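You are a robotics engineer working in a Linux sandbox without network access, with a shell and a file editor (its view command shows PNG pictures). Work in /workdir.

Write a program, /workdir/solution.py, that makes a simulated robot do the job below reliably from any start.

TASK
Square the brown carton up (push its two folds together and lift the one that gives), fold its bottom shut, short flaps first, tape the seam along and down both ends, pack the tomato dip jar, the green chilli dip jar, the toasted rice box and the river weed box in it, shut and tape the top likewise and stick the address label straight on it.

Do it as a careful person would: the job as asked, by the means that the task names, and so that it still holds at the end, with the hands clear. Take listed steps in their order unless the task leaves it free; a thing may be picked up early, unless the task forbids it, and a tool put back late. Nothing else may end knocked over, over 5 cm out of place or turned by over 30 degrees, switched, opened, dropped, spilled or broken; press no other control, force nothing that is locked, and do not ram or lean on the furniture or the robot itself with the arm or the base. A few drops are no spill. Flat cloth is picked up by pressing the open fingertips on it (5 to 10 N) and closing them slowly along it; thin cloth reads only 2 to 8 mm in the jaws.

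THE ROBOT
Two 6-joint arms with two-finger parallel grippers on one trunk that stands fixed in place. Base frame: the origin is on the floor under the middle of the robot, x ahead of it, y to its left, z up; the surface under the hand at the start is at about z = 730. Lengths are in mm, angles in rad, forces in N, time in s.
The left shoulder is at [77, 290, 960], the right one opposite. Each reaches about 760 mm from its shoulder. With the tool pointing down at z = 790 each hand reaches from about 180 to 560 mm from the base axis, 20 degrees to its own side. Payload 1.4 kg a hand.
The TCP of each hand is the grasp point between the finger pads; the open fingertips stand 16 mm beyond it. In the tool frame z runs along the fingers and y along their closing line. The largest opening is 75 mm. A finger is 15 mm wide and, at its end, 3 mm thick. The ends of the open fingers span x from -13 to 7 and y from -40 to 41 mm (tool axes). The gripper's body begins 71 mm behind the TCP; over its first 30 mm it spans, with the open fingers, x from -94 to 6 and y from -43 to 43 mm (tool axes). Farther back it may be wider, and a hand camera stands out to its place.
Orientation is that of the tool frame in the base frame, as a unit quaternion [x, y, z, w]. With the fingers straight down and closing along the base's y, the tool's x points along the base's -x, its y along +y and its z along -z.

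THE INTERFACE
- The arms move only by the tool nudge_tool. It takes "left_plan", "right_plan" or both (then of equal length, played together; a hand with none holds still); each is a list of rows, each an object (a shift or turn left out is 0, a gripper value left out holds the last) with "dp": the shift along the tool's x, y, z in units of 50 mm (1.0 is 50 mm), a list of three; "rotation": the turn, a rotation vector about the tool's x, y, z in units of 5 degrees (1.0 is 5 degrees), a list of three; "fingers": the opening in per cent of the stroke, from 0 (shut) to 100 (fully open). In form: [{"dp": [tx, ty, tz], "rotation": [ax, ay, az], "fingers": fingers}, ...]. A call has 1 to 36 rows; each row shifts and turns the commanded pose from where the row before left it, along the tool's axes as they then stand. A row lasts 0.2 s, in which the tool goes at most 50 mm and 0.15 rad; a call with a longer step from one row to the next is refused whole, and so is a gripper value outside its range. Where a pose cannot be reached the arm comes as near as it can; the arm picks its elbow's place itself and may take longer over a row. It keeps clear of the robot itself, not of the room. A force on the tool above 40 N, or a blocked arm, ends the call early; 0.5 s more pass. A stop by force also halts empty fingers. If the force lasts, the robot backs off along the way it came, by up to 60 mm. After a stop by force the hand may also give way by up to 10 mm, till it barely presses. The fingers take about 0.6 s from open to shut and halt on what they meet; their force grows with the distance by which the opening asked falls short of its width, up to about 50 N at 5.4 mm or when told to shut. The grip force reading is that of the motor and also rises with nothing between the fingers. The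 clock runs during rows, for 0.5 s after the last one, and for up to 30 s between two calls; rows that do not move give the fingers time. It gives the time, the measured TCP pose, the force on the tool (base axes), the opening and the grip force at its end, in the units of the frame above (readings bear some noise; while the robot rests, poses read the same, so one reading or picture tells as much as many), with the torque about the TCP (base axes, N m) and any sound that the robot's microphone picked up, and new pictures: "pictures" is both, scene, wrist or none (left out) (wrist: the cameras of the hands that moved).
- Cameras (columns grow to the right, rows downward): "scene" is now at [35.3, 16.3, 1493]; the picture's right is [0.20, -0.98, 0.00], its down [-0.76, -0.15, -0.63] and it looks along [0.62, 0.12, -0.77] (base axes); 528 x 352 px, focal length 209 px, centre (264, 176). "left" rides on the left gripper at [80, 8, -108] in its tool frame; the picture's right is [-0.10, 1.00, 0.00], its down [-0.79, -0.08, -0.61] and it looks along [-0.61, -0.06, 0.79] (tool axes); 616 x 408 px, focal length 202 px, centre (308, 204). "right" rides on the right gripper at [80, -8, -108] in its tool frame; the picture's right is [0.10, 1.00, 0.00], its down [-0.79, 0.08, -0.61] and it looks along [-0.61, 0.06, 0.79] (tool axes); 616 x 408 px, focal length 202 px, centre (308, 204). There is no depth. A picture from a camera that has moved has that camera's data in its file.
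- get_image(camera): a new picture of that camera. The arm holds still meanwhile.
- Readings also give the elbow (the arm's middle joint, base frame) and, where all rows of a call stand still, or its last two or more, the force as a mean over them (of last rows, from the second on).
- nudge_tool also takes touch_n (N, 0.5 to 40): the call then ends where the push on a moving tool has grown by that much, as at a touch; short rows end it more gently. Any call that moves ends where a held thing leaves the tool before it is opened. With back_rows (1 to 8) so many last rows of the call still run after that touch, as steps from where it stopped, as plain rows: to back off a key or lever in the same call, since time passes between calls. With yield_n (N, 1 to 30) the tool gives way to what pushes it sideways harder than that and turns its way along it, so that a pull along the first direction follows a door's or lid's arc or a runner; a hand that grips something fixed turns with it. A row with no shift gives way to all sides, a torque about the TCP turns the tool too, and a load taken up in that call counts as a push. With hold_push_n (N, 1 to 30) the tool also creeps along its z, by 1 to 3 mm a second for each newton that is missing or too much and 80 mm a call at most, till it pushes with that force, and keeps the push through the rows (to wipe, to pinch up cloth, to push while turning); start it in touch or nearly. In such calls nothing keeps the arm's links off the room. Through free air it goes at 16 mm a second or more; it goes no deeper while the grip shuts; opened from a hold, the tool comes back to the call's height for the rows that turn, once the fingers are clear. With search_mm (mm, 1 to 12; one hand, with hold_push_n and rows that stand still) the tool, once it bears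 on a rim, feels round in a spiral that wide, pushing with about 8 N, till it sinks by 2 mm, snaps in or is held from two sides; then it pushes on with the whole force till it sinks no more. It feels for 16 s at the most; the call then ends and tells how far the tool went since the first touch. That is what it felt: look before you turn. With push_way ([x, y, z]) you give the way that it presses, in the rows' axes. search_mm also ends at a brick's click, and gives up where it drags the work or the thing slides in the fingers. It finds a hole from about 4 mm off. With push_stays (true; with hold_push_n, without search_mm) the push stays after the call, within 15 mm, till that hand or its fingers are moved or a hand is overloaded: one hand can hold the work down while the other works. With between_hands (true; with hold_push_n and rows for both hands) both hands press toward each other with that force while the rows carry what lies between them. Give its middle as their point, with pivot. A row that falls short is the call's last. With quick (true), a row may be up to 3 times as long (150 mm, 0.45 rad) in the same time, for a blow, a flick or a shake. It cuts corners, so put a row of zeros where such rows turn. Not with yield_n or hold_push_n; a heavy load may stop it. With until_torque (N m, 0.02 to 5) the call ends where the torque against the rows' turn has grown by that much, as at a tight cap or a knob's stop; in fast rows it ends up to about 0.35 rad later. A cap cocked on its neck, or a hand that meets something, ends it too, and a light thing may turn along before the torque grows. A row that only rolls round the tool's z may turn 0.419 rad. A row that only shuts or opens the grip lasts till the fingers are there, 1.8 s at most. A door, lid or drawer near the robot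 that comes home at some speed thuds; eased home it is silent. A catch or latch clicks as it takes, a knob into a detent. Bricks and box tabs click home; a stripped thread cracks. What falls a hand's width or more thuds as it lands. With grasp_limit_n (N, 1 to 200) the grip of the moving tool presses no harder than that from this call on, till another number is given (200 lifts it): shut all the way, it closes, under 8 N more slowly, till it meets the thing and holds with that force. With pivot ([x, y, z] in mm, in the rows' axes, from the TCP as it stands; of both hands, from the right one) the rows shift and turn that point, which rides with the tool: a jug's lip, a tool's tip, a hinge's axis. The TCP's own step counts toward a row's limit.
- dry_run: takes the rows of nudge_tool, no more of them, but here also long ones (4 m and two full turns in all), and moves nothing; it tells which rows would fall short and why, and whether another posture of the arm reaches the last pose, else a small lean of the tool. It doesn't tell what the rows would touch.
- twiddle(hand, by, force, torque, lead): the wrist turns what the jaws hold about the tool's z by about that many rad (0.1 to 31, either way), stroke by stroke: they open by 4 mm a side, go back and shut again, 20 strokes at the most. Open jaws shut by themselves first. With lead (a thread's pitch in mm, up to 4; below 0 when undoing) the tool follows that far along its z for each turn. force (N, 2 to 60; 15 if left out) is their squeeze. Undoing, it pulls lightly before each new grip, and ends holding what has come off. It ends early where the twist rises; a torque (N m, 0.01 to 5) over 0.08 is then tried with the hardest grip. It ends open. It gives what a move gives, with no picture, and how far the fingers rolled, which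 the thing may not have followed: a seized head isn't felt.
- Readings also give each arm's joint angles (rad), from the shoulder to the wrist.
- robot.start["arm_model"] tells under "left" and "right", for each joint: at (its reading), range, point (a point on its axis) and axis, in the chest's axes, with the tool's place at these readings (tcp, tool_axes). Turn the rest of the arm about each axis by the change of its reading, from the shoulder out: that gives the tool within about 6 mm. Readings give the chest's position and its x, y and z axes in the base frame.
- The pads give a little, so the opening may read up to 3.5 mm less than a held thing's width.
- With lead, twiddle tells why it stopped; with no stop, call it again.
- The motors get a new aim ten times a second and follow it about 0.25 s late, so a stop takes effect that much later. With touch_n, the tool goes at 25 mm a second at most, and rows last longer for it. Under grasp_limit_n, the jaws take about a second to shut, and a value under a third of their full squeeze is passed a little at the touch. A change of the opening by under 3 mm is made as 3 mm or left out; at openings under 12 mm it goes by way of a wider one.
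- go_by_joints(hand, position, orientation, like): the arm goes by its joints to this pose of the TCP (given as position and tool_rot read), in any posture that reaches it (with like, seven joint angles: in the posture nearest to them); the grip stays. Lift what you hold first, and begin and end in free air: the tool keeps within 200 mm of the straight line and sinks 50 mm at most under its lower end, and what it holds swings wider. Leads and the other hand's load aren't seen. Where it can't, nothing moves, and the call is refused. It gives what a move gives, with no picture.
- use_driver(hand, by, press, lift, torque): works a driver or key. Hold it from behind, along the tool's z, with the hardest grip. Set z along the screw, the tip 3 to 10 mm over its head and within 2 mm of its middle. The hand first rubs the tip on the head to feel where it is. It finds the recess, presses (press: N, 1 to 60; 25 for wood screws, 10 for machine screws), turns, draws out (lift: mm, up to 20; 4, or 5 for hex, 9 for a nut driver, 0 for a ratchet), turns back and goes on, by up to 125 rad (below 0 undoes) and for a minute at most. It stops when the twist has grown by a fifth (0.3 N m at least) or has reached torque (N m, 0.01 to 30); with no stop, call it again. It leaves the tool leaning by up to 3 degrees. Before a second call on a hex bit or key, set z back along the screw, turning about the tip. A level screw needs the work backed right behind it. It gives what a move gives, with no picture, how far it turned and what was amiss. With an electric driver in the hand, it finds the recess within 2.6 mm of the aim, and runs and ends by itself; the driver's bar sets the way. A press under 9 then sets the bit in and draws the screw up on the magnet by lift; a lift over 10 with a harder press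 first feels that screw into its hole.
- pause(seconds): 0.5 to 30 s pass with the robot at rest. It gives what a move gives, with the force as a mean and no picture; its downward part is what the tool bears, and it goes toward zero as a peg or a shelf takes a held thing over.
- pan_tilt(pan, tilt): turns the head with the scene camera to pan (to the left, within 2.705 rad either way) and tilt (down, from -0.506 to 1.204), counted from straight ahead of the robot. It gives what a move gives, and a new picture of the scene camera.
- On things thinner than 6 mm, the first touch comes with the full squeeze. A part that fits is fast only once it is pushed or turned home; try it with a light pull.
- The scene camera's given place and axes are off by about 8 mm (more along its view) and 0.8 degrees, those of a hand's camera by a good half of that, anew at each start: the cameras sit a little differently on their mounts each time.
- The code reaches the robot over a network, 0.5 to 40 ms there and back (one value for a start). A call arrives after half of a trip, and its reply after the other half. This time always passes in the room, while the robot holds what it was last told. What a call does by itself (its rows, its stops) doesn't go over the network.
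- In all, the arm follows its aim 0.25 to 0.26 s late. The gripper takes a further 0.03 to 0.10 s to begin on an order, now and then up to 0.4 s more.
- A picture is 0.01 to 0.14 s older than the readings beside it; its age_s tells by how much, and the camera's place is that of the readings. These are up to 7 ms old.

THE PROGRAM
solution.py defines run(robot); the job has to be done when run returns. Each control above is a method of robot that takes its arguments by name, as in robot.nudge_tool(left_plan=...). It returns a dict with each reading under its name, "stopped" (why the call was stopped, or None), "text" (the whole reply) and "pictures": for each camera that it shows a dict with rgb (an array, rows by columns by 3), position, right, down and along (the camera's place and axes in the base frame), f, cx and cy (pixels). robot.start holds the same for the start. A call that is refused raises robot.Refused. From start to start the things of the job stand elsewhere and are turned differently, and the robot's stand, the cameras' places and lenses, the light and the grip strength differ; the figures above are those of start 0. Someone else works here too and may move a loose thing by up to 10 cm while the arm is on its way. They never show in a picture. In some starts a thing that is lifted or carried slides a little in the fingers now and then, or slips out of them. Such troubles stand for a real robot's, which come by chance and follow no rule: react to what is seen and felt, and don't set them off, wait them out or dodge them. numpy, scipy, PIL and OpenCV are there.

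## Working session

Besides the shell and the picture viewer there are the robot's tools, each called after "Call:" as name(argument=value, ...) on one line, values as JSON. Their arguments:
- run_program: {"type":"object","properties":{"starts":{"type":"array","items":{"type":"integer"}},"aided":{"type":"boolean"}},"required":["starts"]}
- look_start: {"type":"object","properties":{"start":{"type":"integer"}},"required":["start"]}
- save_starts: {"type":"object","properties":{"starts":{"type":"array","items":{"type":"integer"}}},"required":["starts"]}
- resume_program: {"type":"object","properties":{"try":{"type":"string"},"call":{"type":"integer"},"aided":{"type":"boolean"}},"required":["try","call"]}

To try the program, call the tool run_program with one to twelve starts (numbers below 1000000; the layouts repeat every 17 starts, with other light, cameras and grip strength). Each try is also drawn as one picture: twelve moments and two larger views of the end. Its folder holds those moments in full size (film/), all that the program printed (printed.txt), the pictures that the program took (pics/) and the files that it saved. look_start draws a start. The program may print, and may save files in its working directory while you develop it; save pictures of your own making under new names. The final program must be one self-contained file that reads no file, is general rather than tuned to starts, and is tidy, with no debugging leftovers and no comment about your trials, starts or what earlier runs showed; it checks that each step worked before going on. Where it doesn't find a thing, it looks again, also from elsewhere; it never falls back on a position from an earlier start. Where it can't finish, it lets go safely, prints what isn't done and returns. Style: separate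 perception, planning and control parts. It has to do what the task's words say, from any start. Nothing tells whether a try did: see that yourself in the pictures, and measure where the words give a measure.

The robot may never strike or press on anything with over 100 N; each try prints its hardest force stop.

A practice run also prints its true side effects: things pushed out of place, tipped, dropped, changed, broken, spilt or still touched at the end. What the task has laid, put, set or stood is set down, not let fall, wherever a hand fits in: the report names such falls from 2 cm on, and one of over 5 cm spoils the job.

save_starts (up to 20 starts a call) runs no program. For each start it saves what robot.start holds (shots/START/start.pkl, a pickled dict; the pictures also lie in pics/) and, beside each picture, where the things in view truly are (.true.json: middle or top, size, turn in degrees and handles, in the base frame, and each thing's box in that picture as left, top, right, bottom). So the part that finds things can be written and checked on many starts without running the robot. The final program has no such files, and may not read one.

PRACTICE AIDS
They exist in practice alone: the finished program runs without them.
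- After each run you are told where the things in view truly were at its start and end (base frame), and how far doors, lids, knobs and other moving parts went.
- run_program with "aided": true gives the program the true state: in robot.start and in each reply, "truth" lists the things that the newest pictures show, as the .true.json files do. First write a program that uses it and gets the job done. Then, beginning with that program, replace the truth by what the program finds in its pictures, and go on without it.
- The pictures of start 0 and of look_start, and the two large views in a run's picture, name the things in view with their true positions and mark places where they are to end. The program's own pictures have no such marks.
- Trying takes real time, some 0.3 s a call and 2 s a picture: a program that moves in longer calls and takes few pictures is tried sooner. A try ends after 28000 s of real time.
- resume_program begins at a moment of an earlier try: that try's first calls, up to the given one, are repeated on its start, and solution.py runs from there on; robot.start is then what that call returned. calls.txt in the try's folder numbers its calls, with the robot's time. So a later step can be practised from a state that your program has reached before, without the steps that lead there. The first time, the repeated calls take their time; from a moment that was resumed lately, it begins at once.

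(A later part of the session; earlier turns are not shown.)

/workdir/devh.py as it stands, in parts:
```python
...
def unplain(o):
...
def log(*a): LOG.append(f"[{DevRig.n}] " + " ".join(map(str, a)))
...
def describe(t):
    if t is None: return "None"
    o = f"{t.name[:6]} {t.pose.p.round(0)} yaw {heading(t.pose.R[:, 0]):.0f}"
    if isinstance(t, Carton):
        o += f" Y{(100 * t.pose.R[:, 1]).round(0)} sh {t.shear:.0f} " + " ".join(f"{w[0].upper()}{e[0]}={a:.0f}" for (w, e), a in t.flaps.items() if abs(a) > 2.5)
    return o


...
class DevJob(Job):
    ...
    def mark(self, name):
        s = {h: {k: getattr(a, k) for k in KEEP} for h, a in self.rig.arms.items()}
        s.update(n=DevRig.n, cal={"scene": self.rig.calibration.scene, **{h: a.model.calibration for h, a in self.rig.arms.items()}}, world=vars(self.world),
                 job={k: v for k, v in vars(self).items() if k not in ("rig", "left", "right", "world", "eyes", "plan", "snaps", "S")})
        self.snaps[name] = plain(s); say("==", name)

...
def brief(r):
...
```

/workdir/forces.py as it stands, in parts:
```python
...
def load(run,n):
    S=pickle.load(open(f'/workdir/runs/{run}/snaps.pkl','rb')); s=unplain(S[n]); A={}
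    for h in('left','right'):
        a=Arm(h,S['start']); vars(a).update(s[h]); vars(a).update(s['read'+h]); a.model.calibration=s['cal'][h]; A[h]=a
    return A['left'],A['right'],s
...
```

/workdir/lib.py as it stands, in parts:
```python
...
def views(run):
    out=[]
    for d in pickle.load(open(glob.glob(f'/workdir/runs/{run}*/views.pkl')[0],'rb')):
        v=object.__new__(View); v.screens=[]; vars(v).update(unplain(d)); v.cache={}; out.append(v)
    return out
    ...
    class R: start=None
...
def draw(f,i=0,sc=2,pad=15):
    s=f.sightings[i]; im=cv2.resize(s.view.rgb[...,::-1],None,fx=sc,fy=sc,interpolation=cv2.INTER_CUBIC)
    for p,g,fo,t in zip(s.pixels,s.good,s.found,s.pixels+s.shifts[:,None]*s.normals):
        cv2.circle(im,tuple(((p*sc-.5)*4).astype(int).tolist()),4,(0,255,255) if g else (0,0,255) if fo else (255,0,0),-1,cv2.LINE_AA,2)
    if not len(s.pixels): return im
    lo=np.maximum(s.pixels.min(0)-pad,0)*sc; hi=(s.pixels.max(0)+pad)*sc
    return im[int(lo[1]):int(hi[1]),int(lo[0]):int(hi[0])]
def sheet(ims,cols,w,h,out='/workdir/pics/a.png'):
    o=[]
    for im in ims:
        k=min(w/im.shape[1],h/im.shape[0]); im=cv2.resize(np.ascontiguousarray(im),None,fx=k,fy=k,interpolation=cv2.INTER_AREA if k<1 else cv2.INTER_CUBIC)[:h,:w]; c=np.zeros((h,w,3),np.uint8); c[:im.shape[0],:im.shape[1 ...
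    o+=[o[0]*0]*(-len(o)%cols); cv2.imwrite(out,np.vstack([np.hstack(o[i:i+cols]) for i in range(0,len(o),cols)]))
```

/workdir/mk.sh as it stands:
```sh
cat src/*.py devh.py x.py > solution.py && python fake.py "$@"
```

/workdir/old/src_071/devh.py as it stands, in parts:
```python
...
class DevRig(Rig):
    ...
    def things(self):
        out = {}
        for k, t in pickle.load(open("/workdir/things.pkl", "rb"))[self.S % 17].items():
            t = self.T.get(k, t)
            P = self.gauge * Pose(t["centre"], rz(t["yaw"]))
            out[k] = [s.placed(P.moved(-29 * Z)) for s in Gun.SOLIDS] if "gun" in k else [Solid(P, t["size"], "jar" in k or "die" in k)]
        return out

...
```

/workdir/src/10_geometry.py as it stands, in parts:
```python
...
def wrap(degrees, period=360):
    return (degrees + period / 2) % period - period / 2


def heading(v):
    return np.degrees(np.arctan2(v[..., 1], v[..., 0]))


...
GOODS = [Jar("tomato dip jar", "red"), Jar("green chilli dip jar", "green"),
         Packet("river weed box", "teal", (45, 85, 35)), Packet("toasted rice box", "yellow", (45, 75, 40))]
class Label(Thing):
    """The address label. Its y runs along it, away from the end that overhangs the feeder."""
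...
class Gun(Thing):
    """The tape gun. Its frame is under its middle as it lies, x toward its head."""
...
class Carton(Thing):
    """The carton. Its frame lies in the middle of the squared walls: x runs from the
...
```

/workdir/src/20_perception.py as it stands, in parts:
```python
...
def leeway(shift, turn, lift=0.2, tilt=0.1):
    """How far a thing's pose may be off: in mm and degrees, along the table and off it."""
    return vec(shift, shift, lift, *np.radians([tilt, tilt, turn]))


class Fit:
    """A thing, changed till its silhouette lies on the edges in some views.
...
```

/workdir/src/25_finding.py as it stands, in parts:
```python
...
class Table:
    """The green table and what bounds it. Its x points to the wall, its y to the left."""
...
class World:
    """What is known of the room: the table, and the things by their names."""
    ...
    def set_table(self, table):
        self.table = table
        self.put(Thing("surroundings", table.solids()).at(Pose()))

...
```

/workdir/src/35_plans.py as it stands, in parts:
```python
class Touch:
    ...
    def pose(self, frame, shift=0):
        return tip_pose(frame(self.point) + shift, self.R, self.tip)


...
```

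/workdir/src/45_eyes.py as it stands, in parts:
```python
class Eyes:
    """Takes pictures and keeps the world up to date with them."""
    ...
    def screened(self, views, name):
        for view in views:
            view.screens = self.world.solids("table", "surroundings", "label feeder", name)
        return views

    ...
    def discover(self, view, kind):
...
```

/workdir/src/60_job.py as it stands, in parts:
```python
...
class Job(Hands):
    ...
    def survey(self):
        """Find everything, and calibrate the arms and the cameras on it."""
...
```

View /workdir/start0/pics/000_scene.png

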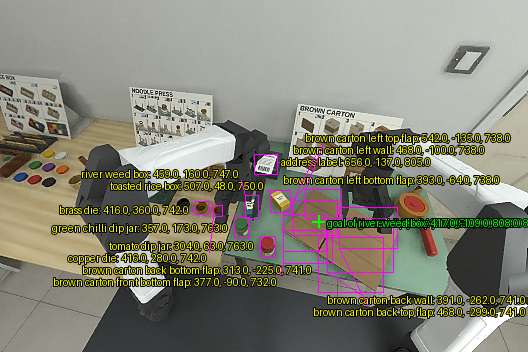

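```bash
cd /workdir && cat > x.py <<'EOF'
def main(j):
    j.survey(); j.mark('survey')
    for n, t in j.world.things.items():
        if n not in ('table', 'surroundings', 'label feeder'): log(describe(t))
    log('place', brief(j.place))
EOF
./mk.sh 5
```

```text
5 0s ok calls 4
```

Call:
run_program(starts=[5,9], aided=true)

```text
start 5: the program ran to its end; ended at 79 s after 55 calls; force stops 0; side effects: none; picture: runs/071_start5/film.png
truly, at the start (base frame, mm): brown carton middle [442.0, -131.0, 732.0], turned -83.0 degrees; tomato dip jar middle [474.0, 133.0, 763.0], turned -75.0 degrees; brown carton inside top [400.0, -136.0, 808.0], turned -83.0 degrees; green chilli dip jar middle [381.0, 132.0, 763.0], turned -157.0 degrees; toasted rice box middle [627.0, 25.0, 750.0], turned 73.0 degrees; river weed box middle [582.0, 121.0, 747.0], turned -123.0 degrees; address label middle [736.0, 132.0, 805.0], turned -97.0 degrees; brown carton left bottom flap middle [356.0, -112.0, 738.0], turned to 0.0 degrees (shut 90.0, open 0.0); brown carton front bottom flap middle [356.0, -142.0, 732.0], turned to 0.0 degrees (shut 90.0, open 0.0); brown carton left wall middle [438.0, -101.0, 738.0], turned to 2.0 degrees (shut 90.0, open 0.0); brown carton back bottom flap middle [376.0, -291.0, 741.0], turned to 0.0 degrees (shut 90.0, open 0.0); black die middle [516.0, 440.0, 742.0], turned -90.0 degrees; brass die middle [516.0, 360.0, 742.0], turned -90.0 degrees; brown carton back wall middle [461.0, -280.0, 741.0], turned to 178.0 degrees (shut 90.0, open 0.0); brown carton left top flap middle [520.0, -91.0, 738.0], turned to 0.0 degrees (shut 90.0, open 0.0); brown carton front top flap middle [528.0, -120.0, 732.0], turned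 to 0.0 degrees (shut 90.0, open 0.0)
truly, at the end (base frame, mm): tomato dip jar middle [474.0, 133.0, 763.0], turned -75.0 degrees; brown carton inside top [400.0, -136.0, 808.0], turned -83.0 degrees; green chilli dip jar middle [381.0, 132.0, 763.0], turned -157.0 degrees; toasted rice box middle [627.0, 25.0, 750.0], turned 73.0 degrees; river weed box middle [582.0, 121.0, 747.0], turned -123.0 degrees; address label middle [736.0, 132.0, 805.0], turned -97.0 degrees; black die middle [516.0, 440.0, 742.0], turned -90.0 degrees; brass die middle [516.0, 360.0, 742.0], turned -90.0 degrees; brown carton right bottom flap middle [383.0, -320.0, 734.0], turned to -0.0 degrees (shut 90.0, open 0.0); copper die middle [516.0, 280.0, 742.0], turned -90.0 degrees; brown carton back bottom flap middle [376.0, -291.0, 741.0], turned to 0.0 degrees (shut 90.0, open 0.0)
truly, parts that move: brown carton left bottom flap turns from 90 (shut) to 0 (open) degrees: 0 at the start, 0 to 0 on the way, 0 at the end; brown carton front bottom flap turns from 90 (shut) to 0 (open) degrees: 0 at the start, 0 to 0 on the way, 0 at the end; brown carton left wall turns from 90 (shut) to 0 (open) degrees: 2 at the start, 2 to 2 on the way, 2 at the end; brown carton back bottom flap turns from 90 (shut) to 0 (open) degrees: 0 at the start, 0 to 0 on the way, 0 at the end; brown carton back wall turns from 90 (shut) to 0 (open) degrees: 178 at the start, 178 to 178 on the way, 178 at the end; brown carton left top flap turns from 90 (shut) to 0 (open) degrees: 0 at the start, 0 to 0 on the way, 0 at the end; brown carton front top flap turns from 90 (shut) to 0 (open) degrees: 0 at the start, 0 to 0 on the way, 0 at the end; brown carton back top flap turns from 90 (shut) to 0 (open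) degrees: 0 at the start, 0 to 0 on the way, 0 at the end
[55] == survey
calls 55

start 9: the program ran to its end; ended at 84 s after 55 calls; force stops 0; side effects: none; picture: runs/071_start9/film.png
truly, at the start (base frame, mm): brown carton middle [495.0, -106.0, 732.0], turned -90.0 degrees; tomato dip jar middle [373.0, 111.0, 763.0], turned -58.0 degrees; brown carton inside top [453.0, -106.0, 808.0], turned -90.0 degrees; green chilli dip jar middle [665.0, 9.0, 763.0], turned 110.0 degrees; toasted rice box middle [557.0, 68.0, 750.0], turned 3.0 degrees; river weed box middle [488.0, 149.0, 747.0], turned -91.0 degrees; address label middle [660.0, 124.0, 805.0], turned -90.0 degrees; black die middle [466.0, 440.0, 742.0], turned -90.0 degrees; brass die middle [466.0, 360.0, 742.0], turned -90.0 degrees; brown carton left bottom flap middle [413.0, -76.0, 738.0], turned to 0.0 degrees (shut 90.0, open 0.0); brown carton front bottom flap middle [409.0, -106.0, 732.0], turned to 0.0 degrees (shut 90.0, open 0.0); copper die middle [466.0, 280.0, 742.0], turned -90.0 degrees; brown carton back bottom flap middle [409.0, -256.0, 741.0], turned to 0.0 degrees (shut 90.0, open 0.0); brown carton left wall middle [495.0, -76.0, 738.0], turned to 2.0 degrees (shut 90.0, open 0.0); wing nut middle [561.0, 440.0, 740.0], turned -90.0 degrees; noodle press base middle [518.0, 630.0, 818.0], turned -90.0 degrees
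truly, at the end (base frame, mm): brown carton middle [495.0, -106.0, 732.0], turned -90.0 degrees; tomato dip jar middle [373.0, 111.0, 763.0], turned -58.0 degrees; brown carton inside top [453.0, -106.0, 808.0], turned -90.0 degrees; green chilli dip jar middle [665.0, 9.0, 763.0], turned 110.0 degrees; toasted rice box middle [557.0, 68.0, 750.0], turned 3.0 degrees; river weed box middle [488.0, 149.0, 747.0], turned -91.0 degrees; address label middle [660.0, 124.0, 805.0], turned -90.0 degrees; black die middle [466.0, 440.0, 742.0], turned -90.0 degrees; brass die middle [466.0, 360.0, 742.0], turned -90.0 degrees; copper die middle [466.0, 280.0, 742.0], turned -90.0 degrees; wing nut middle [561.0, 440.0, 740.0], turned -90.0 degrees; wing nut middle [561.0, 365.0, 740.0], turned -90.0 degrees; noodle press base middle [518.0, 630.0, 818.0], turned -90.0 degrees; hand wheel middle [561.0, 280.0, 737.0], turned -90.0 degrees
truly, parts that move: brown carton left bottom flap turns from 90 (shut) to 0 (open) degrees: 0 at the start, 0 to 0 on the way, 0 at the end; brown carton front bottom flap turns from 90 (shut) to 0 (open) degrees: 0 at the start, 0 to 0 on the way, 0 at the end; brown carton back bottom flap turns from 90 (shut) to 0 (open) degrees: 0 at the start, 0 to 0 on the way, 0 at the end; brown carton left wall turns from 90 (shut) to 0 (open) degrees: 2 at the start, 2 to 2 on the way, 2 at the end; brown carton back wall turns from 90 (shut) to 0 (open) degrees: 178 at the start, 178 to 178 on the way, 178 at the end; brown carton back top flap turns from 90 (shut) to 0 (open) degrees: 0 at the start, 0 to 0 on the way, 0 at the end; brown carton front top flap turns from 90 (shut) to 0 (open) degrees: 0 at the start, 0 to 0 on the way, 0 at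 the end; brown carton right bottom flap turns from 90 (shut) to 0 (open) degrees: -0 at the start, -0 to -0 on the way, -0 at the end
[55] == survey
calls 55
```

```bash
cd /workdir && cat > chk.py <<'EOF'
from lib import *
T=pickle.load(open('things.pkl','rb'))
for d in sorted(glob.glob(f'runs/{sys.argv[1]}_start*'),key=lambda d:int(d.split('start')[1])):
    s=int(d.split('start')[1]); sn=pickle.load(open(d+'/snaps.pkl','rb'))
    if 'survey' not in sn: print(s,'no survey'); continue
    w=unplain(sn['survey']['world']); o=[]
    for n,t in w['things'].items():
        k=[k for k in T[s%17] if k.endswith(n)]
        if not k: continue
        tr=T[s%17][k[0]]; p=t.pose.p; yaw=heading(t.pose.R[:,0])
        o.append(f"{n[:4]}{(p[:2]-tr['centre'][:2]).round(0)}"+('' if 'jar' in n else f"{wrap(yaw-tr['yaw'],180):.0f}"))
    print(s,*o,'place',unplain(sn['survey']['job']['place']).p[:2])
EOF
python chk.py 071; grep -v "^\[[0-9]*\]      " runs/071_start9/log.txt | head -30
```

```text
5 tape[-7. -2.]0 labe[-31.   2.]-0 addr[-6. -2.]-0 toma[-5. -2.] gree[-5. -1.] rive[-5. -1.]-1 toas[-4. -1.]-0 place [ 490. -160.]
9 addr[-2.  1.]-0 toma[-3.  1.] gree[-3.  0.] rive[-3.  1.]-0 toas[-3.  1.]0 place [ 480. -160.]
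[55] plan work_place 0.0s <[ 480. -160.  730.] x[ 62. -79.   0.] z[  0.   0. 100.]>
[55] == survey
[55] carton [ 490. -106.  811.] yaw -90 Y[100.  -0.   0.] sh 2 
[55] tape g [ 539. -479.  730.] yaw 2
[55] addres [658. 125. 805.] yaw -90
[55] tomato [370. 112. 730.] yaw 2
[55] green  [662.   9. 730.] yaw -1
[55] river  [485. 150. 730.] yaw 89
[55] toaste [554.  69. 730.] yaw 3
[55] place <[ 480. -160.  730.] x[ 62. -79.   0.] z[  0.   0. 100.]>
```

Call:
run_program(starts=[10,11,12,13,14,15,16,2])

```text
start 10: the program ran to its end; ended at 77 s after 56 calls; force stops 0; side effects: none; picture: runs/072_start10/film.png
truly, at the start (base frame, mm): brown carton middle [426.0, -116.0, 732.0], turned -83.0 degrees; tomato dip jar middle [320.0, 80.0, 763.0], turned -3.0 degrees; brown carton inside top [384.0, -120.0, 808.0], turned -83.0 degrees; green chilli dip jar middle [367.0, 161.0, 763.0], turned 76.0 degrees; toasted rice box middle [422.0, 60.0, 750.0], turned 99.0 degrees; river weed box middle [491.0, 151.0, 747.0], turned -38.0 degrees; address label middle [589.0, 92.0, 805.0], turned -86.0 degrees; brown carton left bottom flap middle [340.0, -95.0, 738.0], turned to 0.0 degrees (shut 90.0, open 0.0); brown carton front bottom flap middle [340.0, -126.0, 732.0], turned to 0.0 degrees (shut 90.0, open 0.0); brown carton left wall middle [422.0, -86.0, 738.0], turned to 2.0 degrees (shut 90.0, open 0.0); brown carton back bottom flap middle [357.0, -275.0, 741.0], turned to 0.0 degrees (shut 90.0, open 0.0); brown carton back wall middle [443.0, -264.0, 741.0], turned to 178.0 degrees (shut 90.0, open 0.0); brown carton left top flap middle [504.0, -76.0, 738.0], turned to 0.0 degrees (shut 90.0, open 0.0); copper die middle [416.0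, 280.0, 742.0], turned -90.0 degrees; brown carton front top flap middle [511.0, -105.0, 732.0], turned to 0.0 degrees (shut 90.0, open 0.0); brown carton back top flap middle [529.0, -254.0, 741.0], turned to 0.0 degrees (shut 90.0, open 0.0)
truly, at the end (base frame, mm): brown carton middle [426.0, -116.0, 732.0], turned -83.0 degrees; tomato dip jar middle [320.0, 80.0, 763.0], turned -3.0 degrees; brown carton inside top [384.0, -120.0, 808.0], turned -83.0 degrees; green chilli dip jar middle [367.0, 161.0, 763.0], turned 76.0 degrees; toasted rice box middle [422.0, 60.0, 750.0], turned 99.0 degrees; river weed box middle [491.0, 151.0, 747.0], turned -38.0 degrees; address label middle [589.0, 92.0, 805.0], turned -86.0 degrees; black die middle [416.0, 440.0, 742.0], turned -90.0 degrees; brass die middle [416.0, 360.0, 742.0], turned -90.0 degrees; copper die middle [416.0, 280.0, 742.0], turned -90.0 degrees; wing nut middle [511.0, 440.0, 740.0], turned -90.0 degrees; wing nut middle [511.0, 365.0, 740.0], turned -90.0 degrees; noodle press base middle [468.0, 630.0, 818.0], turned -90.0 degrees; hand wheel middle [511.0, 280.0, 737.0], turned -90.0 degrees; red tape gun middle [454.0, -494.0, 759.0], turned 2.0 degrees; brown carton back bottom flap middle [357.0, -275.0, 741.0], turned to 0.0 degrees (shut 90.0, open 0.0)
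truly, parts that move: brown carton left bottom flap turns from 90 (shut) to 0 (open) degrees: 0 at the start, 0 to 0 on the way, 0 at the end; brown carton front bottom flap turns from 90 (shut) to 0 (open) degrees: 0 at the start, 0 to 0 on the way, 0 at the end; brown carton left wall turns from 90 (shut) to 0 (open) degrees: 2 at the start, 2 to 2 on the way, 2 at the end; brown carton back bottom flap turns from 90 (shut) to 0 (open) degrees: 0 at the start, 0 to 0 on the way, 0 at the end; brown carton back wall turns from 90 (shut) to 0 (open) degrees: 178 at the start, 178 to 178 on the way, 178 at the end; brown carton left top flap turns from 90 (shut) to 0 (open) degrees: 0 at the start, 0 to 0 on the way, 0 at the end; brown carton front top flap turns from 90 (shut) to 0 (open) degrees: 0 at the start, 0 to 0 on the way, 0 at the end; brown carton back top flap turns from 90 (shut) to 0 (open) degrees: 0 at the start, 0 to 0 on the way, 0 at the end
[56] !! Trouble('the cameras could not be calibrated') survey:1948
calls 56

start 11: the program ran to its end; ended at 86 s after 55 calls; force stops 0; side effects: none; picture: runs/072_start11/film.png
truly, at the start (base frame, mm): brown carton middle [400.0, -66.0, 732.0], turned -88.0 degrees; tomato dip jar middle [496.0, 73.0, 763.0], turned 179.0 degrees; brown carton inside top [358.0, -68.0, 808.0], turned -88.0 degrees; green chilli dip jar middle [398.0, 101.0, 763.0], turned 28.0 degrees; toasted rice box middle [643.0, -155.0, 750.0], turned -161.0 degrees; river weed box middle [568.0, 162.0, 747.0], turned 66.0 degrees; address label middle [669.0, 131.0, 805.0], turned -85.0 degrees; brown carton back bottom flap middle [319.0, -219.0, 741.0], turned to 0.0 degrees (shut 90.0,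 open 0.0); brown carton front bottom flap middle [314.0, -69.0, 732.0], turned to 0.0 degrees (shut 90.0, open 0.0); brown carton left bottom flap middle [316.0, -39.0, 738.0], turned to 0.0 degrees (shut 90.0, open 0.0); brown carton back wall middle [405.0, -216.0, 741.0], turned to 178.0 degrees (shut 90.0, open 0.0); brown carton left wall middle [399.0, -36.0, 738.0], turned to 2.0 degrees (shut 90.0, open 0.0); brown carton back top flap middle [492.0, -213.0, 741.0], turned to 0.0 degrees (shut 90.0, open 0.0); black die middle [466.0, 440.0, 742.0], turned -90.0 degrees; brown carton front top flap middle [486.0, -63.0, 732.0], turned to 0.0 degrees (shut 90.0, open 0.0); brown carton left top flap middle [481.0, -33.0, 738.0], turned to 0.0 degrees (shut 90.0, open 0.0)
truly, at the end (base frame, mm): tomato dip jar middle [496.0, 73.0, 763.0], turned 179.0 degrees; brown carton inside top [358.0, -68.0, 808.0], turned -88.0 degrees; green chilli dip jar middle [398.0, 101.0, 763.0], turned 28.0 degrees; toasted rice box middle [643.0, -155.0, 750.0], turned -161.0 degrees; river weed box middle [568.0, 162.0, 747.0], turned 66.0 degrees; address label middle [669.0, 131.0, 805.0], turned -85.0 degrees; black die middle [466.0, 440.0, 742.0], turned -90.0 degrees; brass die middle [466.0, 360.0, 742.0], turned -90.0 degrees; copper die middle [466.0, 280.0, 742.0], turned -90.0 degrees; wing nut middle [561.0, 440.0, 740.0], turned -90.0 degrees; wing nut middle [561.0, 365.0, 740.0], turned -90.0 degrees; noodle press base middle [518.0, 630.0, 818.0], turned -90.0 degrees; hand wheel middle [561.0, 280.0, 737.0], turned -90.0 degrees
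truly, parts that move: brown carton back bottom flap turns from 90 (shut) to 0 (open) degrees: 0 at the start, 0 to 0 on the way, 0 at the end; brown carton front bottom flap turns from 90 (shut) to 0 (open) degrees: 0 at the start, 0 to 0 on the way, 0 at the end; brown carton left bottom flap turns from 90 (shut) to 0 (open) degrees: 0 at the start, 0 to 0 on the way, 0 at the end; brown carton back wall turns from 90 (shut) to 0 (open) degrees: 178 at the start, 178 to 178 on the way, 178 at the end; brown carton left wall turns from 90 (shut) to 0 (open) degrees: 2 at the start, 2 to 2 on the way, 2 at the end; brown carton back top flap turns from 90 (shut) to 0 (open) degrees: 0 at the start, 0 to 0 on the way, 0 at the end; brown carton front top flap turns from 90 (shut) to 0 (open) degrees: 0 at the start, 0 to 0 on the way, 0 at the end; brown carton left top flap turns from 90 (shut) to 0 (open) degrees: 0 at the start, 0 to 0 on the way, 0 at the end
[55] == survey
calls 55

start 12: the program ran to its end; ended at 79 s after 57 calls; force stops 0; side effects: none; picture: runs/072_start12/film.png
truly, at the start (base frame, mm): brown carton middle [420.0, -143.0, 732.0], turned -69.0 degrees; tomato dip jar middle [396.0, 89.0, 763.0], turned 56.0 degrees; brown carton inside top [381.0, -158.0, 808.0], turned -69.0 degrees; green chilli dip jar middle [366.0, 186.0, 763.0], turned -10.0 degrees; toasted rice box middle [593.0, 24.0, 750.0], turned 136.0 degrees; river weed box middle [609.0, 168.0, 747.0], turned -173.0 degrees; address label middle [687.0, 130.0, 805.0], turned -91.0 degrees; brown carton left bottom flap middle [332.0, -144.0, 738.0], turned to 0.0 degrees (shut 90.0, open 0.0); brown carton front bottom flap middle [339.0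, -173.0, 732.0], turned to 0.0 degrees (shut 90.0, open 0.0); brown carton left wall middle [410.0, -115.0, 738.0], turned to 2.0 degrees (shut 90.0, open 0.0); brown carton left top flap middle [487.0, -86.0, 738.0], turned to 0.0 degrees (shut 90.0, open 0.0); black die middle [466.0, 440.0, 742.0], turned -90.0 degrees; brown carton back bottom flap middle [392.0, -314.0, 741.0], turned to 0.0 degrees (shut 90.0, open 0.0); brown carton front top flap middle [501.0, -113.0, 732.0], turned to 0.0 degrees (shut 90.0, open 0.0); brass die middle [466.0, 360.0, 742.0], turned -90.0 degrees; brown carton back wall middle [473.0, -283.0, 741.0], turned to 178.0 degrees (shut 90.0, open 0.0)
truly, at the end (base frame, mm): tomato dip jar middle [396.0, 89.0, 763.0], turned 56.0 degrees; brown carton inside top [381.0, -158.0, 808.0], turned -69.0 degrees; green chilli dip jar middle [366.0, 186.0, 763.0], turned -10.0 degrees; toasted rice box middle [593.0, 24.0, 750.0], turned 136.0 degrees; river weed box middle [609.0, 168.0, 747.0], turned -173.0 degrees; address label middle [687.0, 130.0, 805.0], turned -91.0 degrees; black die middle [466.0, 440.0, 742.0], turned -90.0 degrees; brass die middle [466.0, 360.0, 742.0], turned -90.0 degrees; copper die middle [466.0, 280.0, 742.0], turned -90.0 degrees; wing nut middle [561.0, 440.0, 740.0], turned -90.0 degrees; wing nut middle [561.0, 365.0, 740.0], turned -90.0 degrees; noodle press base middle [518.0, 630.0, 818.0], turned -90.0 degrees; brown carton back bottom flap middle [392.0, -314.0, 741.0], turned to 0.0 degrees (shut 90.0, open 0.0)
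truly, parts that move: brown carton left bottom flap turns from 90 (shut) to 0 (open) degrees: 0 at the start, 0 to 0 on the way, 0 at the end; brown carton front bottom flap turns from 90 (shut) to 0 (open) degrees: 0 at the start, 0 to 0 on the way, 0 at the end; brown carton left wall turns from 90 (shut) to 0 (open) degrees: 2 at the start, 2 to 2 on the way, 2 at the end; brown carton left top flap turns from 90 (shut) to 0 (open) degrees: 0 at the start, 0 to 0 on the way, 0 at the end; brown carton back bottom flap turns from 90 (shut) to 0 (open) degrees: 0 at the start, 0 to 0 on the way, 0 at the end; brown carton front top flap turns from 90 (shut) to 0 (open) degrees: 0 at the start, 0 to 0 on the way, 0 at the end; brown carton back wall turns from 90 (shut) to 0 (open) degrees: 178 at the start, 178 to 178 on the way, 178 at the end; brown carton back top flap turns from 90 (shut) to 0 (open) degrees: 0 at the start, 0 to 0 on the way, 0 at the end
[57] == survey
calls 57

start 13: the program ran to its end; ended at 89 s after 56 calls; force stops 0; side effects: none; picture: runs/072_start13/film.png
truly, at the start (base frame, mm): tomato dip jar middle [510.0, 81.0, 763.0], turned -78.0 degrees; brown carton inside top [530.0, -128.0, 808.0], turned -127.0 degrees; green chilli dip jar middle [425.0, 62.0, 763.0], turned -164.0 degrees; toasted rice box middle [575.0, 175.0, 750.0], turned -55.0 degrees; river weed box middle [416.0, 166.0, 747.0], turned -154.0 degrees; address label middle [732.0, 130.0, 805.0], turned -88.0 degrees; brown carton back bottom flap middle [405.0, -222.0, 741.0], turned to 0.0 degrees (shut 90.0, open 0.0); brown carton right bottom flap middle [390.0, -248.0, 734.0], turned to -0.0 degrees (shut 90.0, open 0.0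); copper die middle [516.0, 280.0, 742.0], turned -90.0 degrees; brown carton front bottom flap middle [494.0, -101.0, 732.0], turned to 0.0 degrees (shut 90.0, open 0.0); brown carton left bottom flap middle [516.0, -79.0, 738.0], turned to 0.0 degrees (shut 90.0, open 0.0); brown carton back wall middle [474.0, -273.0, 741.0], turned to 178.0 degrees (shut 90.0, open 0.0); brass die middle [516.0, 360.0, 742.0], turned -90.0 degrees; brown carton left wall middle [582.0, -129.0, 738.0], turned to 2.0 degrees (shut 90.0, open 0.0); hand wheel middle [611.0, 280.0, 737.0], turned -90.0 degrees; black die middle [516.0, 440.0, 742.0], turned -90.0 degrees
truly, at the end (base frame, mm): tomato dip jar middle [510.0, 81.0, 763.0], turned -78.0 degrees; brown carton inside top [530.0, -128.0, 808.0], turned -127.0 degrees; green chilli dip jar middle [425.0, 62.0, 763.0], turned -164.0 degrees; toasted rice box middle [575.0, 175.0, 750.0], turned -55.0 degrees; river weed box middle [416.0, 166.0, 747.0], turned -154.0 degrees; address label middle [732.0, 130.0, 805.0], turned -88.0 degrees; black die middle [516.0, 440.0, 742.0], turned -90.0 degrees; brass die middle [516.0, 360.0, 742.0], turned -90.0 degrees; copper die middle [516.0, 280.0, 742.0], turned -90.0 degrees
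truly, parts that move: brown carton back bottom flap turns from 90 (shut) to 0 (open) degrees: 0 at the start, 0 to 0 on the way, 0 at the end; brown carton right bottom flap turns from 90 (shut) to 0 (open) degrees: -0 at the start, -0 to -0 on the way, -0 at the end; brown carton front bottom flap turns from 90 (shut) to 0 (open) degrees: 0 at the start, 0 to 0 on the way, 0 at the end; brown carton left bottom flap turns from 90 (shut) to 0 (open) degrees: 0 at the start, 0 to 0 on the way, 0 at the end; brown carton back wall turns from 90 (shut) to 0 (open) degrees: 178 at the start, 178 to 178 on the way, 178 at the end; brown carton left wall turns from 90 (shut) to 0 (open) degrees: 2 at the start, 2 to 2 on the way, 2 at the end; brown carton back top flap turns from 90 (shut) to 0 (open) degrees: 0 at the start, 0 to 0 on the way, 0 at the end; brown carton front top flap turns from 90 (shut) to 0 (open) degrees: 0 at the start, 0 to 0 on the way, 0 at the end
[56] == survey
calls 56

start 14: the program ran to its end; ended at 85 s after 55 calls; force stops 0; side effects: none; picture: runs/072_start14/film.png
truly, at the start (base frame, mm): tomato dip jar middle [422.0, 52.0, 763.0], turned 105.0 degrees; brown carton inside top [573.0, -68.0, 808.0], turned -177.0 degrees; green chilli dip jar middle [386.0, 187.0, 763.0], turned -35.0 degrees; toasted rice box middle [510.0, 74.0, 750.0], turned -90.0 degrees; river weed box middle [500.0, 178.0, 747.0], turned 92.0 degrees; address label middle [660.0, 124.0, 805.0], turned -90.0 degrees; copper die middle [466.0, 280.0, 742.0], turned -90.0 degrees; brown carton right wall middle [396.0, -121.0, 734.0], turned to 2.0 degrees (shut 90.0, open 0.0); brown carton right bottom flap middle [391.0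, -39.0, 734.0], turned to -0.0 degrees (shut 90.0, open 0.0); brown carton back wall middle [426.0, -119.0, 741.0], turned to 178.0 degrees (shut 90.0, open 0.0); brown carton back bottom flap middle [421.0, -33.0, 741.0], turned to 0.0 degrees (shut 90.0, open 0.0); brass die middle [466.0, 360.0, 742.0], turned -90.0 degrees; brown carton right top flap middle [401.0, -203.0, 734.0], turned to -0.0 degrees (shut 90.0, open 0.0); brown carton back top flap middle [431.0, -206.0, 741.0], turned to 0.0 degrees (shut 90.0, open 0.0); hand wheel middle [561.0, 280.0, 737.0], turned -90.0 degrees; black die middle [466.0, 440.0, 742.0], turned -90.0 degrees
truly, at the end (base frame, mm): tomato dip jar middle [422.0, 52.0, 763.0], turned 105.0 degrees; brown carton inside top [573.0, -68.0, 808.0], turned -177.0 degrees; green chilli dip jar middle [386.0, 187.0, 763.0], turned -35.0 degrees; toasted rice box middle [510.0, 74.0, 750.0], turned -90.0 degrees; river weed box middle [500.0, 178.0, 747.0], turned 92.0 degrees; address label middle [660.0, 124.0, 805.0], turned -90.0 degrees; black die middle [466.0, 440.0, 742.0], turned -90.0 degrees; brass die middle [466.0, 360.0, 742.0], turned -90.0 degrees; copper die middle [466.0, 280.0, 742.0], turned -90.0 degrees; wing nut middle [561.0, 440.0, 740.0], turned -90.0 degrees; wing nut middle [561.0, 365.0, 740.0], turned -90.0 degrees; noodle press base middle [518.0, 630.0, 818.0], turned -90.0 degrees
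truly, parts that move: brown carton right wall turns from 90 (shut) to 0 (open) degrees: 2 at the start, 2 to 2 on the way, 2 at the end; brown carton right bottom flap turns from 90 (shut) to 0 (open) degrees: -0 at the start, -0 to -0 on the way, -0 at the end; brown carton back wall turns from 90 (shut) to 0 (open) degrees: 178 at the start, 178 to 178 on the way, 178 at the end; brown carton back bottom flap turns from 90 (shut) to 0 (open) degrees: 0 at the start, 0 to 0 on the way, 0 at the end; brown carton right top flap turns from 90 (shut) to 0 (open) degrees: -0 at the start, -0 to -0 on the way, -0 at the end; brown carton back top flap turns from 90 (shut) to 0 (open) degrees: 0 at the start, 0 to 0 on the way, 0 at the end; brown carton front bottom flap turns from 90 (shut) to 0 (open) degrees: 0 at the start, 0 to 0 on the way, 0 at the end; brown carton front top flap turns from 90 (shut) to 0 (open) degrees: 0 at the start, 0 to 0 on the way, 0 at the end
[55] == survey
calls 55

start 15: the program ran to its end; ended at 82 s after 54 calls; force stops 0; side effects: none; picture: runs/072_start15/film.png
truly, at the start (base frame, mm): brown carton middle [477.0, -26.0, 732.0], turned -79.0 degrees; tomato dip jar middle [382.0, 130.0, 763.0], turned 93.0 degrees; brown carton inside top [436.0, -34.0, 808.0], turned -79.0 degrees; green chilli dip jar middle [363.0, 212.0, 763.0], turned -86.0 degrees; toasted rice box middle [481.0, 161.0, 750.0], turned -149.0 degrees; river weed box middle [275.0, 273.0, 747.0], turned -158.0 degrees; address label middle [641.0, 170.0, 805.0], turned -91.0 degrees; brown carton left bottom flap middle [390.0, -12.0, 738.0], turned to 0.0 degrees (shut 90.0, open 0.0); brown carton front bottom flap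 middle [392.0, -42.0, 732.0], turned to 0.0 degrees (shut 90.0, open 0.0); brown carton back bottom flap middle [420.0, -189.0, 741.0], turned to 0.0 degrees (shut 90.0, open 0.0); copper die middle [416.0, 330.0, 742.0], turned -90.0 degrees; brown carton left wall middle [471.0, 4.0, 738.0], turned to 2.0 degrees (shut 90.0, open 0.0); brown carton back wall middle [505.0, -173.0, 741.0], turned to 178.0 degrees (shut 90.0, open 0.0); brass die middle [416.0, 410.0, 742.0], turned -90.0 degrees; hand wheel middle [511.0, 330.0, 737.0], turned -90.0 degrees; brown carton left top flap middle [552.0, 19.0, 738.0], turned to 0.0 degrees (shut 90.0, open 0.0)
truly, at the end (base frame, mm): tomato dip jar middle [382.0, 130.0, 763.0], turned 93.0 degrees; brown carton inside top [436.0, -34.0, 808.0], turned -79.0 degrees; green chilli dip jar middle [363.0, 212.0, 763.0], turned -86.0 degrees; toasted rice box middle [481.0, 161.0, 750.0], turned -149.0 degrees; river weed box middle [275.0, 273.0, 747.0], turned -158.0 degrees; address label middle [641.0, 170.0, 805.0], turned -91.0 degrees; brass die middle [416.0, 410.0, 742.0], turned -90.0 degrees; black die middle [416.0, 490.0, 742.0], turned -90.0 degrees; copper die middle [416.0, 330.0, 742.0], turned -90.0 degrees; wing nut middle [511.0, 415.0, 740.0], turned -90.0 degrees; wing nut middle [511.0, 490.0, 740.0], turned -90.0 degrees; hand wheel middle [511.0, 330.0, 737.0], turned -90.0 degrees; noodle press base middle [468.0, 680.0, 818.0], turned -90.0 degrees; press spindle middle [621.0, 370.0, 780.0], turned -90.0 degrees
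truly, parts that move: brown carton left bottom flap turns from 90 (shut) to 0 (open) degrees: 0 at the start, 0 to 0 on the way, 0 at the end; brown carton front bottom flap turns from 90 (shut) to 0 (open) degrees: 0 at the start, 0 to 0 on the way, 0 at the end; brown carton back bottom flap turns from 90 (shut) to 0 (open) degrees: 0 at the start, 0 to 0 on the way, 0 at the end; brown carton left wall turns from 90 (shut) to 0 (open) degrees: 2 at the start, 2 to 2 on the way, 2 at the end; brown carton back wall turns from 90 (shut) to 0 (open) degrees: 178 at the start, 178 to 178 on the way, 178 at the end; brown carton left top flap turns from 90 (shut) to 0 (open) degrees: 0 at the start, 0 to 0 on the way, 0 at the end; brown carton back top flap turns from 90 (shut) to 0 (open) degrees: 0 at the start, 0 to 0 on the way, 0 at the end; brown carton right wall turns from 90 (shut) to 0 (open) degrees: 2 at the start, 2 to 2 on the way, 2 at the end
[54] == survey
calls 54

start 16: the program ran to its end; ended at 77 s after 57 calls; force stops 0; side effects: none; picture: runs/072_start16/film.png
truly, at the start (base frame, mm): brown carton middle [408.0, -150.0, 732.0], turned -17.0 degrees; tomato dip jar middle [337.0, 76.0, 763.0], turned -86.0 degrees; brown carton inside top [396.0, -190.0, 808.0], turned -17.0 degrees; green chilli dip jar middle [309.0, 157.0, 763.0], turned -64.0 degrees; toasted rice box middle [473.0, 57.0, 750.0], turned -95.0 degrees; river weed box middle [435.0, 154.0, 747.0], turned -101.0 degrees; address label middle [611.0, 111.0, 805.0], turned -91.0 degrees; brown carton left wall middle [379.0, -141.0, 738.0], turned to 2.0 degrees (shut 90.0, open 0.0); brown carton left bottom flap middle [356.0, -220.0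, 738.0], turned to 0.0 degrees (shut 90.0, open 0.0); brown carton front bottom flap middle [383.0, -232.0, 732.0], turned to 0.0 degrees (shut 90.0, open 0.0); brown carton left top flap middle [403.0, -62.0, 738.0], turned to 0.0 degrees (shut 90.0, open 0.0); brown carton front top flap middle [433.0, -67.0, 732.0], turned to 0.0 degrees (shut 90.0, open 0.0); black die middle [416.0, 440.0, 742.0], turned -90.0 degrees; brass die middle [416.0, 360.0, 742.0], turned -90.0 degrees; brown carton back wall middle [552.0, -193.0, 741.0], turned to 178.0 degrees (shut 90.0, open 0.0); brown carton back bottom flap middle [527.0, -276.0, 741.0], turned to 0.0 degrees (shut 90.0, open 0.0)
truly, at the end (base frame, mm): brown carton middle [408.0, -150.0, 732.0], turned -17.0 degrees; tomato dip jar middle [337.0, 76.0, 763.0], turned -86.0 degrees; brown carton inside top [396.0, -190.0, 808.0], turned -17.0 degrees; green chilli dip jar middle [309.0, 157.0, 763.0], turned -64.0 degrees; toasted rice box middle [473.0, 57.0, 750.0], turned -95.0 degrees; river weed box middle [435.0, 154.0, 747.0], turned -101.0 degrees; address label middle [611.0, 111.0, 805.0], turned -91.0 degrees; black die middle [416.0, 440.0, 742.0], turned -90.0 degrees; brass die middle [416.0, 360.0, 742.0], turned -90.0 degrees; copper die middle [416.0, 280.0, 742.0], turned -90.0 degrees; wing nut middle [511.0, 440.0, 740.0], turned -90.0 degrees; wing nut middle [511.0, 365.0, 740.0], turned -90.0 degrees; noodle press base middle [468.0, 630.0, 818.0], turned -90.0 degrees; hand wheel middle [511.0, 280.0, 737.0], turned -90.0 degrees
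truly, parts that move: brown carton left wall turns from 90 (shut) to 0 (open) degrees: 2 at the start, 2 to 2 on the way, 2 at the end; brown carton left bottom flap turns from 90 (shut) to 0 (open) degrees: 0 at the start, 0 to 0 on the way, 0 at the end; brown carton front bottom flap turns from 90 (shut) to 0 (open) degrees: 0 at the start, 0 to 0 on the way, 0 at the end; brown carton left top flap turns from 90 (shut) to 0 (open) degrees: 0 at the start, 0 to 0 on the way, 0 at the end; brown carton front top flap turns from 90 (shut) to 0 (open) degrees: 0 at the start, 0 to 0 on the way, 0 at the end; brown carton back wall turns from 90 (shut) to 0 (open) degrees: 178 at the start, 178 to 178 on the way, 178 at the end; brown carton back bottom flap turns from 90 (shut) to 0 (open) degrees: 0 at the start, 0 to 0 on the way, 0 at the end; brown carton back top flap turns from 90 (shut) to 0 (open) degrees: 0 at the start, 0 to 0 on the way, 0 at the end
[57] !! Trouble('the cameras could not be calibrated') survey:1948
calls 57

start 2: the program ran to its end; ended at 104 s after 62 calls; force stops 0; side effects: none; picture: runs/072_start2/film.png
truly, at the start (base frame, mm): tomato dip jar middle [557.0, 136.0, 763.0], turned 172.0 degrees; brown carton inside top [375.0, -54.0, 808.0], turned -134.0 degrees; green chilli dip jar middle [502.0, 207.0, 763.0], turned -170.0 degrees; toasted rice box middle [480.0, 70.0, 750.0], turned 54.0 degrees; river weed box middle [588.0, 36.0, 747.0], turned -48.0 degrees; address label middle [672.0, -19.0, 805.0], turned -135.0 degrees; brown carton back bottom flap middle [239.0, -130.0, 741.0], turned to 0.0 degrees (shut 90.0, open 0.0); brown carton back wall middle [300.0, -191.0, 741.0],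 turned to 178.0 degrees (shut 90.0, open 0.0); brown carton front bottom flap middle [344.0, -23.0, 732.0], turned to 0.0 degrees (shut 90.0, open 0.0); brown carton left bottom flap middle [368.0, -4.0, 738.0], turned to 0.0 degrees (shut 90.0, open 0.0); brown carton left wall middle [427.0, -62.0, 738.0], turned to 2.0 degrees (shut 90.0, open 0.0); brown carton back top flap middle [362.0, -251.0, 741.0], turned to 0.0 degrees (shut 90.0, open 0.0); brown carton front top flap middle [467.0, -144.0, 732.0], turned to 0.0 degrees (shut 90.0, open 0.0); brown carton left top flap middle [485.0, -120.0, 738.0], turned to 0.0 degrees (shut 90.0, open 0.0); red tape gun middle [208.0, -338.0, 759.0], turned -38.0 degrees; copper die middle [669.0, 222.0, 742.0], turned -135.0 degrees
truly, at the end (base frame, mm): brown carton middle [405.0, -84.0, 732.0], turned -134.0 degrees; tomato dip jar middle [557.0, 136.0, 763.0], turned 172.0 degrees; brown carton inside top [375.0, -54.0, 808.0], turned -134.0 degrees; green chilli dip jar middle [502.0, 207.0, 763.0], turned -170.0 degrees; toasted rice box middle [426.0, 127.0, 750.0], turned 53.0 degrees; river weed box middle [588.0, 36.0, 747.0], turned -48.0 degrees; address label middle [672.0, -19.0, 805.0], turned -135.0 degrees; red tape gun middle [208.0, -338.0, 759.0], turned -38.0 degrees; light switch rocker middle [448.0, -660.0, 1193.0], turned to 7.0 degrees (shut -7.0, open 7.0)
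truly, parts that move: brown carton back bottom flap turns from 90 (shut) to 0 (open) degrees: 0 at the start, 0 to 0 on the way, 0 at the end; brown carton back wall turns from 90 (shut) to 0 (open) degrees: 178 at the start, 178 to 178 on the way, 178 at the end; brown carton front bottom flap turns from 90 (shut) to 0 (open) degrees: 0 at the start, 0 to 0 on the way, 0 at the end; brown carton left bottom flap turns from 90 (shut) to 0 (open) degrees: 0 at the start, 0 to 0 on the way, 0 at the end; brown carton left wall turns from 90 (shut) to 0 (open) degrees: 2 at the start, 2 to 2 on the way, 2 at the end; brown carton back top flap turns from 90 (shut) to 0 (open) degrees: 0 at the start, 0 to 0 on the way, 0 at the end; brown carton front top flap turns from 90 (shut) to 0 (open) degrees: 0 at the start, 0 to 0 on the way, 0 at the end; brown carton left top flap turns from 90 (shut) to 0 (open) degrees: 0 at the start, 0 to 0 on the way, 0 at the end
[62] == survey
calls 62
```

```bash
cd /workdir && python chk.py 072; cat > t.py <<'EOF'
from lib import *
ims=[]
for s in (10,16):
    V=views(f'072_start{s}'); sc=[v for v in V if v.name=='scene']; print(s,len(V),len(sc))
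    w=World(); w.set_table(Table(sc[0])); e=Eyes(None,w)
    for k in (Carton(),Gun(),Label(),*GOODS): print(describe(e.discover(sc[0],k)))
    for v in (sc[0],sc[-1]):
        e.screened([v],'carton'); f=Fit([v],w['carton'],leeway(10,6),20); print(f.quality,f.count,f.change); ims.append(draw(f,0,3,40))
sheet(ims,2,500,400)
EOF
python t.py
```

```text
2 addr[-0.  1.]-0 toma[-1. -1.] gree[0. 0.] rive[-0.  0.]-0 toas[0. 0.]-0 tape[0. 6.]1 place [ 470. -160.]
10 no survey
11 addr[-5.  3.]1 toma[-4.  2.] gree[-3.  2.] rive[-5.  2.]0 toas[-4.  2.]-0 place [ 480. -160.]
12 addr[-4. -2.]0 toma[-4. -1.] gree[-3. -1.] rive[-4. -2.]-0 toas[-4. -1.]-0 place [ 480. -160.]
13 addr[0. 4.]1 toma[-1.  1.] gree[-1.  2.] rive[-2.  3.]0 toas[-0.  4.]-0 place [ 510. -160.]
14 addr[ 0. -1.]-0 toma[-1. -1.] gree[-1. -1.] rive[-1. -1.]-0 toas[-0. -1.]-0 place [ 480. -160.]
15 addr[-4.  1.]1 toma[-5.  0.] gree[-5.  0.] rive[-6. -0.]-0 toas[-5.  0.]1 place [ 450. -160.]
16 no survey
10 24 2
carton [ 426. -120.  811.] yaw -83 Y[99. 12.  0.] sh 2 
tape g [ 447. -496.  730.] yaw 3
addres [584.  85. 805.] yaw -87
tomato [319.  76. 730.] yaw 1
green  [366. 155. 730.] yaw -0
river  [489. 146. 730.] yaw 142
toaste [422.  56. 730.] yaw 99
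0.968609865470852 216 [ 4.8 -3.1 -0.1  0.   0.  -0. ]
0.9641255605381166 215 [ 5.1 -3.2 -0.1  0.   0.  -0. ]
16 24 2
carton [ 399. -163.  811.] yaw -17 Y[30. 95.  0.] sh 2 
tape g [ 492. -408.  730.] yaw -13
addres [612.  95. 805.] yaw -92
tomato [337.  63. 730.] yaw -0
green  [310. 145. 730.] yaw -0
river  [437. 139. 730.] yaw 77
toaste [476.  43. 730.] yaw 85
0.9336283185840708 211 [ 7.5 -2.6  0.   0.   0.  -0. ]
0.9380530973451328 212 [ 7.4 -2.7  0.   0.   0.  -0. ]
```

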